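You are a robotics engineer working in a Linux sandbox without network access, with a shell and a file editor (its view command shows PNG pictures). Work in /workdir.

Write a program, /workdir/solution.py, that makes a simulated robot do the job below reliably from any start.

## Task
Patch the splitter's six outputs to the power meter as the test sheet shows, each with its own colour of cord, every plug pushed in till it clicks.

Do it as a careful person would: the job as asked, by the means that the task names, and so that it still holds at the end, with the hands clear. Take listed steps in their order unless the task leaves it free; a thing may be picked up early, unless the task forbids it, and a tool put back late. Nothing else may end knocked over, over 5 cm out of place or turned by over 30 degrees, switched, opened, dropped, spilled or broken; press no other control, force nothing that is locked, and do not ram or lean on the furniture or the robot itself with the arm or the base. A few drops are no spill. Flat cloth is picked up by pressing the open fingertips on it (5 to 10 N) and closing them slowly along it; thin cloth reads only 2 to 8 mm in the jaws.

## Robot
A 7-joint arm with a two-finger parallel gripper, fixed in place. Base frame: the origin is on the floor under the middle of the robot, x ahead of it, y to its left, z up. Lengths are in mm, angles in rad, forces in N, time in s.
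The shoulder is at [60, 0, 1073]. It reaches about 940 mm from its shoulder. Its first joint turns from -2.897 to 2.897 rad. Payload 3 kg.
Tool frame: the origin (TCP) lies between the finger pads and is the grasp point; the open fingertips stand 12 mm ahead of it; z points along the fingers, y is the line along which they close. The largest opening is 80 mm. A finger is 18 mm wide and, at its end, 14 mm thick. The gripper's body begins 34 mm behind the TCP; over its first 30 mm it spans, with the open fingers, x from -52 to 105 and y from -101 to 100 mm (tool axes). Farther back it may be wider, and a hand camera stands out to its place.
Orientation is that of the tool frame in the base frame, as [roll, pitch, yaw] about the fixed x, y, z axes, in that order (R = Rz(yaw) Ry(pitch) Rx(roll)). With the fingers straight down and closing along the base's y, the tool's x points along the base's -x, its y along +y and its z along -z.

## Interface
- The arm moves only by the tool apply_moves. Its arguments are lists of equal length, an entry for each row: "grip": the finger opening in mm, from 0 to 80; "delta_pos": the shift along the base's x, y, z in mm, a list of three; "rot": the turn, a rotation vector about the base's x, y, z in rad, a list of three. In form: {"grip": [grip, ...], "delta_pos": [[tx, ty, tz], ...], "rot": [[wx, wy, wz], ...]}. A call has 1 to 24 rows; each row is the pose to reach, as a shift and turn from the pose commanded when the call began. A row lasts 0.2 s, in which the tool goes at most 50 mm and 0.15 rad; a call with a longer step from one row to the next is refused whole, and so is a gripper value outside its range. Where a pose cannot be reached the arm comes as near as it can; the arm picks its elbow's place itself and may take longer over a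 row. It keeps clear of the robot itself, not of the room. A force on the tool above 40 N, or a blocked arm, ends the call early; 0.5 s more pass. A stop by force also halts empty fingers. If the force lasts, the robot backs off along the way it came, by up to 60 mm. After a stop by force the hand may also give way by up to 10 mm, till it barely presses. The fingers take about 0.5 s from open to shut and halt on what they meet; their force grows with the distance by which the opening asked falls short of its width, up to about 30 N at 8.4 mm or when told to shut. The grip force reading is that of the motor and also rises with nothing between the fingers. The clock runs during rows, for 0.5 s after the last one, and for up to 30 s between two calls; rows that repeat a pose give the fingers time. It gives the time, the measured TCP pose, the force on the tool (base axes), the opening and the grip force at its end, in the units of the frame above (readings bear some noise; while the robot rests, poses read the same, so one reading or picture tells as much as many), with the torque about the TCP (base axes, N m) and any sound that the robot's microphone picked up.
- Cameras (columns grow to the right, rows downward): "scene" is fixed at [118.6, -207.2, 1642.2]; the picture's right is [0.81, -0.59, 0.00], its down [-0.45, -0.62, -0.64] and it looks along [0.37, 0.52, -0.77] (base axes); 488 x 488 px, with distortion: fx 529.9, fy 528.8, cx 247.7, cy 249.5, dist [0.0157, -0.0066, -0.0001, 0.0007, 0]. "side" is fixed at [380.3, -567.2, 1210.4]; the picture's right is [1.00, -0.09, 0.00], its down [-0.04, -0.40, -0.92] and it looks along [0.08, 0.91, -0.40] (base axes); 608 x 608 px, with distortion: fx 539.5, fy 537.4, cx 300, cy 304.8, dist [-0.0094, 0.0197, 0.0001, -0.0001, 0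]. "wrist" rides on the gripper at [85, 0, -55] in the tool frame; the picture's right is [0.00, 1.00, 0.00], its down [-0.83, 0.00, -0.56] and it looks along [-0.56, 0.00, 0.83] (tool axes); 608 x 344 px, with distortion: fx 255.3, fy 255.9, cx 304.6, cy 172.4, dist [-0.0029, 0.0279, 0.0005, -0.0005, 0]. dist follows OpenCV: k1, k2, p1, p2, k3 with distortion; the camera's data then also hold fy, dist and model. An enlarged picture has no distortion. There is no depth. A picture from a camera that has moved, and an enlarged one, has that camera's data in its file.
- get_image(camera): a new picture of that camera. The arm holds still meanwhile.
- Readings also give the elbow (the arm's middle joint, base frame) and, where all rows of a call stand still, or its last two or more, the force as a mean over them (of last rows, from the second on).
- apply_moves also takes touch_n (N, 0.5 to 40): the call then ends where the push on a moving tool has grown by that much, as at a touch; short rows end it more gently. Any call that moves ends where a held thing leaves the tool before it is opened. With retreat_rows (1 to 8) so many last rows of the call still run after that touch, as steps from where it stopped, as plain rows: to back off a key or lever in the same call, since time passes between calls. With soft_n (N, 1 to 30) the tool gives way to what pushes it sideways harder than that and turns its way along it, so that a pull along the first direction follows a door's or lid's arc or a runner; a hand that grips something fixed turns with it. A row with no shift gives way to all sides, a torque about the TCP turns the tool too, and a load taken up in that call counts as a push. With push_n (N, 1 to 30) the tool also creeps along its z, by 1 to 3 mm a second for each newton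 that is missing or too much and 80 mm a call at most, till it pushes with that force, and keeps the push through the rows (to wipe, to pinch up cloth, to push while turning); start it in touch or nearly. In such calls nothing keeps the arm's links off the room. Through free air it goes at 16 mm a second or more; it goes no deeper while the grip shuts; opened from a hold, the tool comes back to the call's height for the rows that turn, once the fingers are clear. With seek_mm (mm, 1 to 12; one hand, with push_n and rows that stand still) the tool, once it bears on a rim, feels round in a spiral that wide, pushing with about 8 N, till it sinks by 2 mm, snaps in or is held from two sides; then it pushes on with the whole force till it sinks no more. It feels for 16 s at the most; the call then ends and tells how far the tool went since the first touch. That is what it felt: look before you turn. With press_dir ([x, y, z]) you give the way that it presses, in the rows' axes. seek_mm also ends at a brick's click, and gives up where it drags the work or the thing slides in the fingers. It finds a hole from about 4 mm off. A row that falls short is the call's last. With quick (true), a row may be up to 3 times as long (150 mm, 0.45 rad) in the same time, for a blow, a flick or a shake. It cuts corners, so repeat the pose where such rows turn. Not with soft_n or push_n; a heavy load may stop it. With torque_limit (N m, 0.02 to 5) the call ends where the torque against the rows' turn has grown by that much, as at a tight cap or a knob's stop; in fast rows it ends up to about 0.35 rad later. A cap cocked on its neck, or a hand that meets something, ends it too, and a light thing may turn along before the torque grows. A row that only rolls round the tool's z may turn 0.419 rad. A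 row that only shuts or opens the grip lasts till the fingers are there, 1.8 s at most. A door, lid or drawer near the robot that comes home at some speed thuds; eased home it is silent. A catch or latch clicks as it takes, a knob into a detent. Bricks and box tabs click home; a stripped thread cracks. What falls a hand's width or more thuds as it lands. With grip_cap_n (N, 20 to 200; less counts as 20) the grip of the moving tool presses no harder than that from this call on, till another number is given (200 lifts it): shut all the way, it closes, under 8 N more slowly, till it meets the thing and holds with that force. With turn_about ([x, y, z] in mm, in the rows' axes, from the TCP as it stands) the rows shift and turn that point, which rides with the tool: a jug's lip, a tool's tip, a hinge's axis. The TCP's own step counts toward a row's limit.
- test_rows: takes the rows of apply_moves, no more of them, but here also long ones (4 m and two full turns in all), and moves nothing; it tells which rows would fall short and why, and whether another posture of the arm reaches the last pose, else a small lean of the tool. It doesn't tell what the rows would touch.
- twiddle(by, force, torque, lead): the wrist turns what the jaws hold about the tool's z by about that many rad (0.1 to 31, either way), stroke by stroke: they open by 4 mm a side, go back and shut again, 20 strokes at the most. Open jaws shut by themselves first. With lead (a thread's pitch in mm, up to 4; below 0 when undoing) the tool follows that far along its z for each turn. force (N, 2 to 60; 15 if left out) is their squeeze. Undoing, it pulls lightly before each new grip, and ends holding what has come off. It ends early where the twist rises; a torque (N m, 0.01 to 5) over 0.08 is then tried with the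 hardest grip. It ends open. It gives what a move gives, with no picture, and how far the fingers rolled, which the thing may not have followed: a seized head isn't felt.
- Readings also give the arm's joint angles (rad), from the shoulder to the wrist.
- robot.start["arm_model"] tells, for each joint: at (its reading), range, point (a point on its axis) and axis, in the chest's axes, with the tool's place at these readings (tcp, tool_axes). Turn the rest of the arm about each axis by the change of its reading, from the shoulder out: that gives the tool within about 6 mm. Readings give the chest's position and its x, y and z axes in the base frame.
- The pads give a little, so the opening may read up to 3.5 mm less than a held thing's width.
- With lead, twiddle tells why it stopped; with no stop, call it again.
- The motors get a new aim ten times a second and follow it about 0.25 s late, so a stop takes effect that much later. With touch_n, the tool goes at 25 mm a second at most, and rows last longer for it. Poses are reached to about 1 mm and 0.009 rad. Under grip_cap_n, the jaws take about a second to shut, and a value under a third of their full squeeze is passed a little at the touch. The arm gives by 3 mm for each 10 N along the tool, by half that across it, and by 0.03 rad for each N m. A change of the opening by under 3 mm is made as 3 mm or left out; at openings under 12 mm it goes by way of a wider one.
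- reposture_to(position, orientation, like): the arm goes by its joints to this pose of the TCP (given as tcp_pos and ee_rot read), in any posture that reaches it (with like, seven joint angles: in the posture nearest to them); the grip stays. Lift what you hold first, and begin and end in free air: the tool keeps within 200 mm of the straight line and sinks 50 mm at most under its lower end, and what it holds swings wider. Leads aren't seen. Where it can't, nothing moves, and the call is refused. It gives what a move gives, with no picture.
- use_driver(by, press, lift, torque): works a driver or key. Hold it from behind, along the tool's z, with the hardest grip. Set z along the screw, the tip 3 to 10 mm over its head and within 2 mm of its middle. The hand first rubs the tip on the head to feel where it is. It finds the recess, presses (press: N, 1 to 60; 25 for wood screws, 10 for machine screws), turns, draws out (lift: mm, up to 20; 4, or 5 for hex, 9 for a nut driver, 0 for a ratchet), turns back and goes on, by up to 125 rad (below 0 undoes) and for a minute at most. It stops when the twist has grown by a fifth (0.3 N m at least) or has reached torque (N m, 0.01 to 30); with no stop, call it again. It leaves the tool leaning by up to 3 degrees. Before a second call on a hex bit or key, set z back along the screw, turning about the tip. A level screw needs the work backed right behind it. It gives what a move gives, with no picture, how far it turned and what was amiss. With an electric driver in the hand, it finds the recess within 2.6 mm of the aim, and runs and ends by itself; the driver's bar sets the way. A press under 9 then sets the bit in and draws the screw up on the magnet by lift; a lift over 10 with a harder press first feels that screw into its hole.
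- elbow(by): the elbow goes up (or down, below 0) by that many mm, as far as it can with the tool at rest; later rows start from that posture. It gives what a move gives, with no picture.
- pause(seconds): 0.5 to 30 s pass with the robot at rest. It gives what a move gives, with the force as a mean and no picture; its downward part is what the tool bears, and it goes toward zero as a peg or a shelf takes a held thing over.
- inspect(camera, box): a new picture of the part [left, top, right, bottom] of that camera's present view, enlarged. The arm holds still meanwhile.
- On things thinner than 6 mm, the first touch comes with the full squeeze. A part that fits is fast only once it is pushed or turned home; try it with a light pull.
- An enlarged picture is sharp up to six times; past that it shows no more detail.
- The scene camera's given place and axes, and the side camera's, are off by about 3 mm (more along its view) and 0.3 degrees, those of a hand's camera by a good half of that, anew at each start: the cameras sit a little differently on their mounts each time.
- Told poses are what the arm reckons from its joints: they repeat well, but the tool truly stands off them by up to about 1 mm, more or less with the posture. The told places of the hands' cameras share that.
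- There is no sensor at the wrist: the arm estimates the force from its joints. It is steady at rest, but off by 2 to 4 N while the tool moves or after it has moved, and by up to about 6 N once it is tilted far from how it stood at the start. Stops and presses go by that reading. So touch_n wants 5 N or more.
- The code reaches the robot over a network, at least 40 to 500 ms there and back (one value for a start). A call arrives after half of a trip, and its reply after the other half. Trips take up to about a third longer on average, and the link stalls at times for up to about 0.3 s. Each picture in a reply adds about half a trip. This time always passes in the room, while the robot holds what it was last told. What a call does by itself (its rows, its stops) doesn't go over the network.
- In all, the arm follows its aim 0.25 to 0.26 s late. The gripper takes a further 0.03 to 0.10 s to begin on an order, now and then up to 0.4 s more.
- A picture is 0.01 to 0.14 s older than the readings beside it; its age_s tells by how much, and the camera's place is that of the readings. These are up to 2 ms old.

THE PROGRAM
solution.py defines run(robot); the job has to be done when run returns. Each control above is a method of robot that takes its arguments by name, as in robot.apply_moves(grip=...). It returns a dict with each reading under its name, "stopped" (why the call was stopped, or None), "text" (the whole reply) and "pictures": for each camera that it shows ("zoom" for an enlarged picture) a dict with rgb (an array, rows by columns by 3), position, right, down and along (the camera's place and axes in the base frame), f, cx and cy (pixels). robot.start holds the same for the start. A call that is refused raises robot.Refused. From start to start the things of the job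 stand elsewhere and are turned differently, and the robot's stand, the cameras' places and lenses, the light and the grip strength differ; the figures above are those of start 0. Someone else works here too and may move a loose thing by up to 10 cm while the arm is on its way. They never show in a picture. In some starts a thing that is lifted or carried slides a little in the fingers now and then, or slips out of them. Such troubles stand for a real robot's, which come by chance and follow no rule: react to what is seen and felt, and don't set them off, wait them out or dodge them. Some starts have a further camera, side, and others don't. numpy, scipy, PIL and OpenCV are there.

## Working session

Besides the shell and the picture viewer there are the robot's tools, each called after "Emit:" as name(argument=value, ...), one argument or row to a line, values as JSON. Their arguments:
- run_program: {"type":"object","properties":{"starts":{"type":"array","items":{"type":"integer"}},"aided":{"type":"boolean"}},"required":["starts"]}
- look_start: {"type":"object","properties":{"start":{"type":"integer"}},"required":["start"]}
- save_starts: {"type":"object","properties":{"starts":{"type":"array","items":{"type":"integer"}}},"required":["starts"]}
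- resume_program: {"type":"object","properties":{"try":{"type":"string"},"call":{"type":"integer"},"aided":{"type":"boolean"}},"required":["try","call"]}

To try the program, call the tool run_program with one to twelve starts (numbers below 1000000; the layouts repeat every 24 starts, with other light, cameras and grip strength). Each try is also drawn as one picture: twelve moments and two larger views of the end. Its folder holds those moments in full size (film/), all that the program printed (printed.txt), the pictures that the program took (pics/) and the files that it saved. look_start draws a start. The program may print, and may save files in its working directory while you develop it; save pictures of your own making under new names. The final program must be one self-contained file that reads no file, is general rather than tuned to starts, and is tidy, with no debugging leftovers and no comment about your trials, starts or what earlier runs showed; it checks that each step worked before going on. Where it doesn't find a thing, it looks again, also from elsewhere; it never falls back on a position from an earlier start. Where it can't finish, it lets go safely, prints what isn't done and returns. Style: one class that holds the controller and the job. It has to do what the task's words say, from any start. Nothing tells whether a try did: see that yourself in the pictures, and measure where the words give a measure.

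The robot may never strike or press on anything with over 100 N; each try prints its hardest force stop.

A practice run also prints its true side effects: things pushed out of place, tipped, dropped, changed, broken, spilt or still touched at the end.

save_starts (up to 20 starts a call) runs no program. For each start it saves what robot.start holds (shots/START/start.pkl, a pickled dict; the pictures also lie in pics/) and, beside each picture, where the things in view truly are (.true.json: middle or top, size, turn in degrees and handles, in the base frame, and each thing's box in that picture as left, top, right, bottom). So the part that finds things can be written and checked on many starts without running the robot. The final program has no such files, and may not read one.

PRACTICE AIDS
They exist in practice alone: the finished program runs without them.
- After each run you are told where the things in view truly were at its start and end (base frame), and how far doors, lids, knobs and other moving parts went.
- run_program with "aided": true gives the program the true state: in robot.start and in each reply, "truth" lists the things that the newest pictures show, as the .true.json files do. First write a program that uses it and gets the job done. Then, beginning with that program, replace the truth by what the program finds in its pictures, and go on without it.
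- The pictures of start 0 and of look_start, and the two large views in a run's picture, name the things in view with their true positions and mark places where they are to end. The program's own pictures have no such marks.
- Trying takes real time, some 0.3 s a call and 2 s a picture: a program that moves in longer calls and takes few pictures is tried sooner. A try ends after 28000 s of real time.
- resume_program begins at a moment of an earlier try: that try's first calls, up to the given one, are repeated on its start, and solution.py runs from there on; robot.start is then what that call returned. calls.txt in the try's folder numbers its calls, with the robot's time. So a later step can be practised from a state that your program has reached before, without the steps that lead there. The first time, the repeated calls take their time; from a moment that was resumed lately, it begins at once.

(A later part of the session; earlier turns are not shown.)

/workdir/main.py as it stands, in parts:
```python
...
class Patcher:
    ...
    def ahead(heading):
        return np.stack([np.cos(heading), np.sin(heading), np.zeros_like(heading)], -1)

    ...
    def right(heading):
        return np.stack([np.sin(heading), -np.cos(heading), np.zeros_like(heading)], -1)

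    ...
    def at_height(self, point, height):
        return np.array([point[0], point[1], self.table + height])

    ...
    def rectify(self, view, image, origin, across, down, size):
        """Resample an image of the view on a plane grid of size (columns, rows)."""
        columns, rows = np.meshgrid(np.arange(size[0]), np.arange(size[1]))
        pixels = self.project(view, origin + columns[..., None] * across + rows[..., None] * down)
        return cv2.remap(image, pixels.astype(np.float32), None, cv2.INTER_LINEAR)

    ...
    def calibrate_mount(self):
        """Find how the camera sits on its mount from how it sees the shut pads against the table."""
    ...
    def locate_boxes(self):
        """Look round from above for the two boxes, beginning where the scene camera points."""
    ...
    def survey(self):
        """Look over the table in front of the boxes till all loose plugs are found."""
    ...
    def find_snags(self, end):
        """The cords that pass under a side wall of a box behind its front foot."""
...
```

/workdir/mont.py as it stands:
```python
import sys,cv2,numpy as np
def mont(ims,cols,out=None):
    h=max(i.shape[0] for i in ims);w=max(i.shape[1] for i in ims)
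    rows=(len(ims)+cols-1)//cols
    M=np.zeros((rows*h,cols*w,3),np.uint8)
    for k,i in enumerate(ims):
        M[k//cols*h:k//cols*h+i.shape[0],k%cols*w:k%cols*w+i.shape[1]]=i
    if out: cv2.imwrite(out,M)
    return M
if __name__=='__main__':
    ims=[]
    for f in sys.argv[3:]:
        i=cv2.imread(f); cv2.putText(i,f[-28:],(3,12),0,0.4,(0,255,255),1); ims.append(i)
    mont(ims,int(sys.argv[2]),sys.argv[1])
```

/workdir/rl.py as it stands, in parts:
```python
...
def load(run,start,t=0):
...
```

Emit:
run_program(
  starts=[2,4,14,20,1,6,9,11],
  aided=true,
)

```text
start 2: the program ran to its end; ended at 1944 s after 814 calls; force stops 0; side effects: none; picture: runs/041_start2/film.png
truly, at the start (base frame, mm): blue patch cord middle [622.0, 192.0, 742.0]; blue plug middle [666.0, 487.0, 744.0], turned -8.0 degrees; blue plug middle [579.0, -104.0, 744.0], turned 172.0 degrees; orange patch cord middle [442.0, 110.0, 742.0]; orange plug middle [443.0, 408.0, 744.0], turned 0.0 degrees; orange plug middle [442.0, -188.0, 744.0], turned 180.0 degrees; green patch cord middle [630.0, 170.0, 742.0]; green plug middle [619.0, 465.0, 744.0], turned 1.0 degrees; green plug middle [635.0, -126.0, 744.0], turned -178.0 degrees; brown patch cord middle [539.0, 182.0, 742.0]; brown plug middle [561.0, 479.0, 744.0], turned -4.0 degrees; brown plug middle [517.0, -115.0, 744.0], turned 176.0 degrees; red patch cord middle [696.0, 57.0, 742.0]; red plug middle [660.0, 353.0, 744.0], turned 6.0 degrees; red plug middle [735.0, -239.0, 744.0], turned -173.0 degrees; yellow patch cord middle [470.0, 72.0, 742.0]
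truly, at the end (base frame, mm): blue patch cord middle [479.0, 210.0, 743.0]; blue plug middle [637.0, 387.0, 744.0], turned -77.0 degrees; blue plug middle [576.0, 26.0, 746.0], turned -136.0 degrees; orange patch cord middle [427.0, 109.0, 742.0]; orange plug middle [442.0, 405.0, 744.0], turned -6.0 degrees; orange plug middle [442.0, -188.0, 744.0], turned 180.0 degrees; green patch cord middle [496.0, 209.0, 743.0]; green plug middle [573.0, 466.0, 744.0], turned -54.0 degrees; green plug middle [552.0, -76.0, 744.0], turned -164.0 degrees; brown patch cord middle [511.0, 183.0, 748.0]; brown plug middle [545.0, 431.0, 744.0], turned -40.0 degrees; brown plug middle [693.0, 23.0, 782.0], turned -98.0 degrees; red patch cord middle [609.0, 30.0, 747.0]; red plug middle [696.0, 191.0, 781.0], turned -84.0 degrees; red plug middle [739.0, -188.0, 744.0], turned -170.0 degrees; yellow patch cord middle [501.0, 32.0, 749.0]
stopped: cap
not done: the blue plug at output 1, the blue plug at channel C, the orange plug at output 2, the orange plug at channel A, the green plug at output 3, the gree
time 1944

start 4: the program ran to its end; ended at 1213 s after 607 calls; force stops 4, the hardest at 40 N; side effects: none; picture: runs/041_start4/film.png
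truly, at the start (base frame, mm): blue patch cord middle [430.0, 370.0, 742.0]; blue plug middle [417.0, 668.0, 744.0], turned 2.0 degrees; blue plug middle [442.0, 72.0, 744.0], turned -178.0 degrees; orange patch cord middle [328.0, 275.0, 742.0]; orange plug middle [313.0, 573.0, 744.0], turned 3.0 degrees; orange plug middle [344.0, -23.0, 744.0], turned -177.0 degrees; green patch cord middle [559.0, 355.0, 742.0]; green plug middle [602.0, 650.0, 744.0], turned -8.0 degrees; green plug middle [514.0, 60.0, 744.0], turned 173.0 degrees; brown patch cord middle [401.0, 265.0, 742.0]; brown plug middle [360.0, 560.0, 744.0], turned 8.0 degrees; brown plug middle [441.0, -31.0, 744.0], turned -172.0 degrees; red patch cord middle [518.0, 209.0, 742.0]; red plug middle [480.0, 505.0, 744.0], turned 8.0 degrees; red plug middle [563.0, -86.0, 744.0], turned -172.0 degrees; yellow patch cord middle [352.0, 395.0, 742.0]
truly, at the end (base frame, mm): blue patch cord middle [437.0, 371.0, 754.0]; blue plug middle [559.0, 539.0, 781.0], turned -75.0 degrees; blue plug middle [593.0, 223.0, 782.0], turned -106.0 degrees; orange patch cord middle [450.0, 362.0, 756.0]; orange plug middle [571.0, 502.0, 782.0], turned -75.0 degrees; orange plug middle [613.0, 296.0, 782.0], turned -105.0 degrees; green patch cord middle [508.0, 361.0, 747.0]; green plug middle [623.0, 607.0, 744.0], turned -8.0 degrees; green plug middle [572.0, 150.0, 782.0], turned -106.0 degrees; brown patch cord middle [453.0, 311.0, 754.0]; brown plug middle [591.0, 429.0, 782.0], turned -75.0 degrees; brown plug middle [603.0, 260.0, 782.0], turned -105.0 degrees; red patch cord middle [446.0, 259.0, 752.0]; red plug middle [600.0, 392.0, 782.0], turned -75.0 degrees; red plug middle [562.0, 113.0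, 782.0], turned -105.0 degrees; yellow patch cord middle [459.0, 327.0, 758.0]
not done: the green plug at output 3
time 1213

start 14: the program ran to its end; ended at 781 s after 388 calls; force stops 1, the hardest at 40 N; side effects: none; picture: runs/041_start14/film.png
truly, at the start (base frame, mm): blue patch cord middle [430.0, -461.0, 742.0]; blue plug middle [727.0, -483.0, 744.0], turned -94.0 degrees; blue plug middle [133.0, -439.0, 744.0], turned 86.0 degrees; orange patch cord middle [377.0, -343.0, 742.0]; orange plug middle [675.0, -342.0, 744.0], turned -90.0 degrees; orange plug middle [79.0, -344.0, 744.0], turned 90.0 degrees; green patch cord middle [323.0, -612.0, 742.0]; green plug middle [618.0, -568.0, 744.0], turned -82.0 degrees; green plug middle [28.0, -656.0, 744.0], turned 98.0 degrees; brown patch cord middle [291.0, -385.0, 742.0]; brown plug middle [586.0, -426.0, 744.0], turned -97.0 degrees; brown plug middle [-4.0, -359.0, 744.0], turned 84.0 degrees; red patch cord middle [249.0, -505.0, 742.0]; red plug middle [548.0, -499.0, 744.0], turned -89.0 degrees; red plug middle [-49.0, -512.0, 744.0], turned 91.0 degrees; yellow patch cord middle [280.0, -401.0, 742.0]
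truly, at the end (base frame, mm): blue patch cord middle [419.0, -500.0, 758.0]; blue plug middle [614.0, -611.0, 782.0], turned 180.0 degrees; blue plug middle [268.0, -595.0, 781.0], turned 173.0 degrees; orange patch cord middle [466.0, -459.0, 755.0]; orange plug middle [575.0, -611.0, 781.0], turned -180.0 degrees; orange plug middle [344.0, -604.0, 781.0], turned 173.0 degrees; green patch cord middle [348.0, -618.0, 746.0]; green plug middle [538.0, -611.0, 782.0], turned 180.0 degrees; green plug middle [82.0, -659.0, 744.0], turned 85.0 degrees; brown patch cord middle [362.0, -467.0, 754.0]; brown plug middle [499.0, -612.0, 782.0], turned -179.0 degrees; brown plug middle [306.0, -599.0, 781.0], turned 172.0 degrees; red patch cord middle [301.0, -466.0, 754.0]; red plug middle [461.0, -611.0, 782.0], turned -180.0 degrees; red plug middle [155.0, -579.0, 781.0], turned 173.0 degrees; yellow patch cord middle [324.0, -450.0, 755.0]
not done: the green plug at channel E
time 780

start 20: the program ran to its end; ended at 1940 s after 902 calls; force stops 1, the hardest at 40 N; side effects: none; picture: runs/041_start20/film.png
truly, at the start (base frame, mm): blue patch cord middle [422.0, 450.0, 742.0]; blue plug middle [221.0, 671.0, 744.0], turned 43.0 degrees; blue plug middle [622.0, 229.0, 744.0], turned -138.0 degrees; orange patch cord middle [350.0, 404.0, 742.0]; orange plug middle [166.0, 636.0, 744.0], turned 39.0 degrees; orange plug middle [534.0, 176.0, 744.0], turned -135.0 degrees; green patch cord middle [497.0, 552.0, 742.0]; green plug middle [329.0, 798.0, 744.0], turned 34.0 degrees; green plug middle [667.0, 307.0, 747.0], turned -145.0 degrees; brown patch cord middle [439.0, 300.0, 742.0]; brown plug middle [195.0, 471.0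, 744.0], turned 55.0 degrees; brown plug middle [684.0, 129.0, 744.0], turned -125.0 degrees; red patch cord middle [565.0, 386.0, 742.0]; red plug middle [329.0, 568.0, 744.0], turned 51.0 degrees; red plug middle [803.0, 207.0, 744.0], turned -127.0 degrees; yellow patch cord middle [338.0, 503.0, 742.0]
truly, at the end (base frame, mm): blue patch cord middle [378.0, 410.0, 749.0]; blue plug middle [221.0, 621.0, 744.0], turned 9.0 degrees; blue plug middle [623.0, 397.0, 782.0], turned -49.0 degrees; orange patch cord middle [375.0, 433.0, 756.0]; orange plug middle [379.0, 619.0, 781.0], turned -41.0 degrees; orange plug middle [573.0, 454.0, 781.0], turned -48.0 degrees; green patch cord middle [497.0, 552.0, 742.0]; green plug middle [329.0, 798.0, 744.0], turned 34.0 degrees; green plug middle [667.0, 307.0, 744.0], turned -145.0 degrees; brown patch cord middle [422.0, 384.0, 756.0]; brown plug middle [437.0, 570.0, 781.0], turned -41.0 degrees; brown plug middle [598.0, 426.0, 783.0], turned -49.0 degrees; red patch cord middle [507.0, 325.0, 754.0]; red plug middle [466.0, 544.0, 782.0], turned -41.0 degrees; red plug middle [699.0, 312.0, 782.0], turned -49.0 degrees; yellow patch cord middle [390.0, 416.0, 749.0]
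stopped: cap
not done: the blue plug at output 1, the green plug at output 3, the green plug at channel E, the yellow plug at output 6
time 1940

start 1: the program ran to its end; ended at 968 s after 438 calls; force stops 0; side effects: none; picture: runs/041_start1/film.png
truly, at the start (base frame, mm): blue patch cord middle [486.0, 446.0, 742.0]; blue plug middle [472.0, 744.0, 744.0], turned 3.0 degrees; blue plug middle [504.0, 149.0, 744.0], turned -177.0 degrees; orange patch cord middle [358.0, 189.0, 742.0]; orange plug middle [350.0, 488.0, 744.0], turned 1.0 degrees; orange plug middle [362.0, -109.0, 744.0], turned -179.0 degrees; green patch cord middle [451.0, 318.0, 742.0]; green plug middle [488.0, 612.0, 745.0], turned -12.0 degrees; green plug middle [405.0, 24.0, 744.0], turned 172.0 degrees; brown patch cord middle [443.0, 275.0, 742.0]; brown plug middle [392.0, 565.0, 744.0], turned 10.0 degrees; brown plug middle [496.0, -17.0, 744.0], turned -169.0 degrees; red patch cord middle [494.0, 382.0, 742.0]; red plug middle [539.0, 675.0, 744.0], turned -8.0 degrees; red plug middle [454.0, 89.0, 745.0], turned 172.0 degrees; yellow patch cord middle [310.0, 280.0, 742.0]
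truly, at the end (base frame, mm): blue patch cord middle [417.0, 403.0, 753.0]; blue plug middle [533.0, 559.0, 781.0], turned -89.0 degrees; blue plug middle [533.0, 197.0, 781.0], turned -91.0 degrees; orange patch cord middle [405.0, 351.0, 755.0]; orange plug middle [534.0, 521.0, 782.0], turned -89.0 degrees; orange plug middle [533.0, 273.0, 781.0], turned -90.0 degrees; green patch cord middle [411.0, 316.0, 754.0]; green plug middle [535.0, 484.0, 782.0], turned -90.0 degrees; green plug middle [532.0, 121.0, 781.0], turned -91.0 degrees; brown patch cord middle [405.0, 296.0, 756.0]; brown plug middle [533.0, 445.0, 781.0], turned -89.0 degrees; brown plug middle [533.0, 234.0, 782.0], turned -88.0 degrees; red patch cord middle [427.0, 261.0, 756.0]; red plug middle [535.0, 408.0, 782.0], turned -90.0 degrees; red plug middle [531.0, 82.0, 782.0], turned -90.0 degrees; yellow patch cord middle [385.0, 271.0, 755.0]
all twelve plugs are seated
time 968

start 6: the program ran to its end; ended at 793 s after 386 calls; force stops 1, the hardest at 40 N; side effects: none; picture: runs/041_start6/film.png
truly, at the start (base frame, mm): blue patch cord middle [579.0, -79.0, 742.0]; blue plug middle [788.0, 129.0, 745.0], turned -45.0 degrees; blue plug middle [368.0, -286.0, 744.0], turned 127.0 degrees; orange patch cord middle [417.0, -76.0, 742.0]; orange plug middle [639.0, 124.0, 744.0], turned -48.0 degrees; orange plug middle [196.0, -276.0, 744.0], turned 132.0 degrees; green patch cord middle [693.0, -93.0, 742.0]; green plug middle [907.0, 114.0, 744.0], turned -46.0 degrees; green plug middle [478.0, -300.0, 744.0], turned 134.0 degrees; brown patch cord middle [465.0, -122.0, 743.0]; brown plug middle [673.0, 90.0, 744.0], turned -42.0 degrees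; brown plug middle [285.0, -356.0, 744.0], turned 139.0 degrees; red patch cord middle [520.0, -136.0, 742.0]; red plug middle [761.0, 38.0, 744.0], turned -55.0 degrees; red plug middle [277.0, -307.0, 744.0], turned 128.0 degrees; yellow patch cord middle [634.0, 6.0, 742.0]
truly, at the end (base frame, mm): blue patch cord middle [567.0, -63.0, 753.0]; blue plug middle [786.0, -25.0, 781.0], turned -131.0 degrees; blue plug middle [547.0, -271.0, 782.0], turned -144.0 degrees; orange patch cord middle [561.0, -71.0, 754.0]; orange plug middle [760.0, -53.0, 781.0], turned -130.0 degrees; orange plug middle [608.0, -225.0, 782.0], turned -144.0 degrees; green patch cord middle [552.0, -90.0, 752.0]; green plug middle [736.0, -82.0, 782.0], turned -132.0 degrees; green plug middle [485.0, -315.0, 782.0], turned -144.0 degrees; brown patch cord middle [537.0, -134.0, 757.0]; brown plug middle [712.0, -111.0, 781.0], turned -131.0 degrees; brown plug middle [578.0, -249.0, 781.0], turned -144.0 degrees; red patch cord middle [500.0, -121.0, 754.0]; red plug middle [687.0, -140.0, 782.0], turned -131.0 degrees; red plug middle [455.0, -338.0, 782.0], turned -144.0 degrees; yellow patch cord middle [570.0, -98.0, 757.0]
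all twelve plugs are seated
time 793

start 9: the program ran to its end; ended at 1001 s after 398 calls; force stops 0; side effects: none; picture: runs/041_start9/film.png
truly, at the start (base frame, mm): blue patch cord middle [385.0, 373.0, 743.0]; blue plug middle [230.0, 625.0, 744.0], turned 34.0 degrees; blue plug middle [540.0, 118.0, 744.0], turned -148.0 degrees; orange patch cord middle [423.0, 386.0, 742.0]; orange plug middle [194.0, 578.0, 744.0], turned 49.0 degrees; orange plug middle [654.0, 199.0, 744.0], turned -130.0 degrees; green patch cord middle [401.0, 566.0, 742.0]; green plug middle [197.0, 783.0, 744.0], turned 43.0 degrees; green plug middle [606.0, 349.0, 744.0], turned -137.0 degrees; brown patch cord middle [333.0, 494.0, 742.0]; brown plug middle [120.0, 701.0, 745.0], turned 45.0 degrees; brown plug middle [549.0, 289.0, 745.0], turned -134.0 degrees; red patch cord middle [484.0, 455.0, 742.0]; red plug middle [278.0, 671.0, 744.0], turned 44.0 degrees; red plug middle [690.0, 240.0, 744.0], turned -136.0 degrees; yellow patch cord middle [262.0, 527.0, 742.0]
truly, at the end (base frame, mm): blue patch cord middle [328.0, 498.0, 756.0]; blue plug middle [269.0, 727.0, 782.0], turned -46.0 degrees; blue plug middle [524.0, 462.0, 782.0], turned -49.0 degrees; orange patch cord middle [324.0, 487.0, 755.0]; orange plug middle [295.0, 699.0, 782.0], turned -45.0 degrees; orange plug middle [475.0, 520.0, 781.0], turned -49.0 degrees; green patch cord middle [361.0, 463.0, 752.0]; green plug middle [322.0, 673.0, 782.0], turned -47.0 degrees; green plug middle [574.0, 405.0, 782.0], turned -49.0 degrees; brown patch cord middle [318.0, 466.0, 753.0]; brown plug middle [348.0, 644.0, 782.0], turned -46.0 degrees; brown plug middle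 [500.0, 492.0, 781.0], turned -49.0 degrees; red patch cord middle [390.0, 406.0, 753.0]; red plug middle [374.0, 617.0, 782.0], turned -46.0 degrees; red plug middle [599.0, 377.0, 781.0], turned -49.0 degrees; yellow patch cord middle [344.0, 472.0, 756.0]
all twelve plugs are seated
time 1000

start 11: the program ran to its end; ended at 727 s after 362 calls; force stops 1, the hardest at 40 N; side effects: none; picture: runs/041_start11/film.png
truly, at the start (base frame, mm): blue patch cord middle [684.0, -138.0, 742.0]; blue plug middle [894.0, 73.0, 744.0], turned -45.0 degrees; blue plug middle [477.0, -353.0, 744.0], turned 137.0 degrees; orange patch cord middle [527.0, -75.0, 742.0]; orange plug middle [746.0, 120.0, 744.0], turned -44.0 degrees; orange plug middle [322.0, -287.0, 744.0], turned 133.0 degrees; green patch cord middle [697.0, -246.0, 742.0]; green plug middle [917.0, -45.0, 744.0], turned -48.0 degrees; green plug middle [476.0, -446.0, 744.0], turned 132.0 degrees; brown patch cord middle [542.0, -256.0, 742.0]; brown plug middle [726.0, -21.0, 744.0], turned -38.0 degrees; brown plug middle [361.0, -492.0, 744.0], turned 142.0 degrees; red patch cord middle [549.0, -322.0, 742.0]; red plug middle [790.0, -146.0, 744.0], turned -55.0 degrees; red plug middle [305.0, -492.0, 744.0], turned 126.0 degrees; yellow patch cord middle [516.0, -126.0, 742.0]
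truly, at the end (base frame, mm): blue patch cord middle [685.0, -129.0, 753.0]; blue plug middle [883.0, -114.0, 781.0], turned -133.0 degrees; blue plug middle [637.0, -354.0, 782.0], turned -143.0 degrees; orange patch cord middle [656.0, -147.0, 755.0]; orange plug middle [856.0, -141.0, 781.0], turned -133.0 degrees; orange plug middle [697.0, -308.0, 781.0], turned -142.0 degrees; green patch cord middle [636.0, -190.0, 754.0]; green plug middle [830.0, -168.0, 782.0], turned -133.0 degrees; green plug middle [576.0, -400.0, 781.0], turned -142.0 degrees; brown patch cord middle [609.0, -200.0, 755.0]; brown plug middle [804.0, -196.0, 782.0], turned -132.0 degrees; brown plug middle [666.0, -332.0, 782.0], turned -140.0 degrees; red patch cord middle [556.0, -259.0, 754.0]; red plug middle [779.0, -225.0, 782.0], turned -132.0 degrees; red plug middle [546.0, -424.0, 782.0], turned -143.0 degrees; yellow patch cord middle [587.0, -198.0, 755.0]
all twelve plugs are seated
time 727
```

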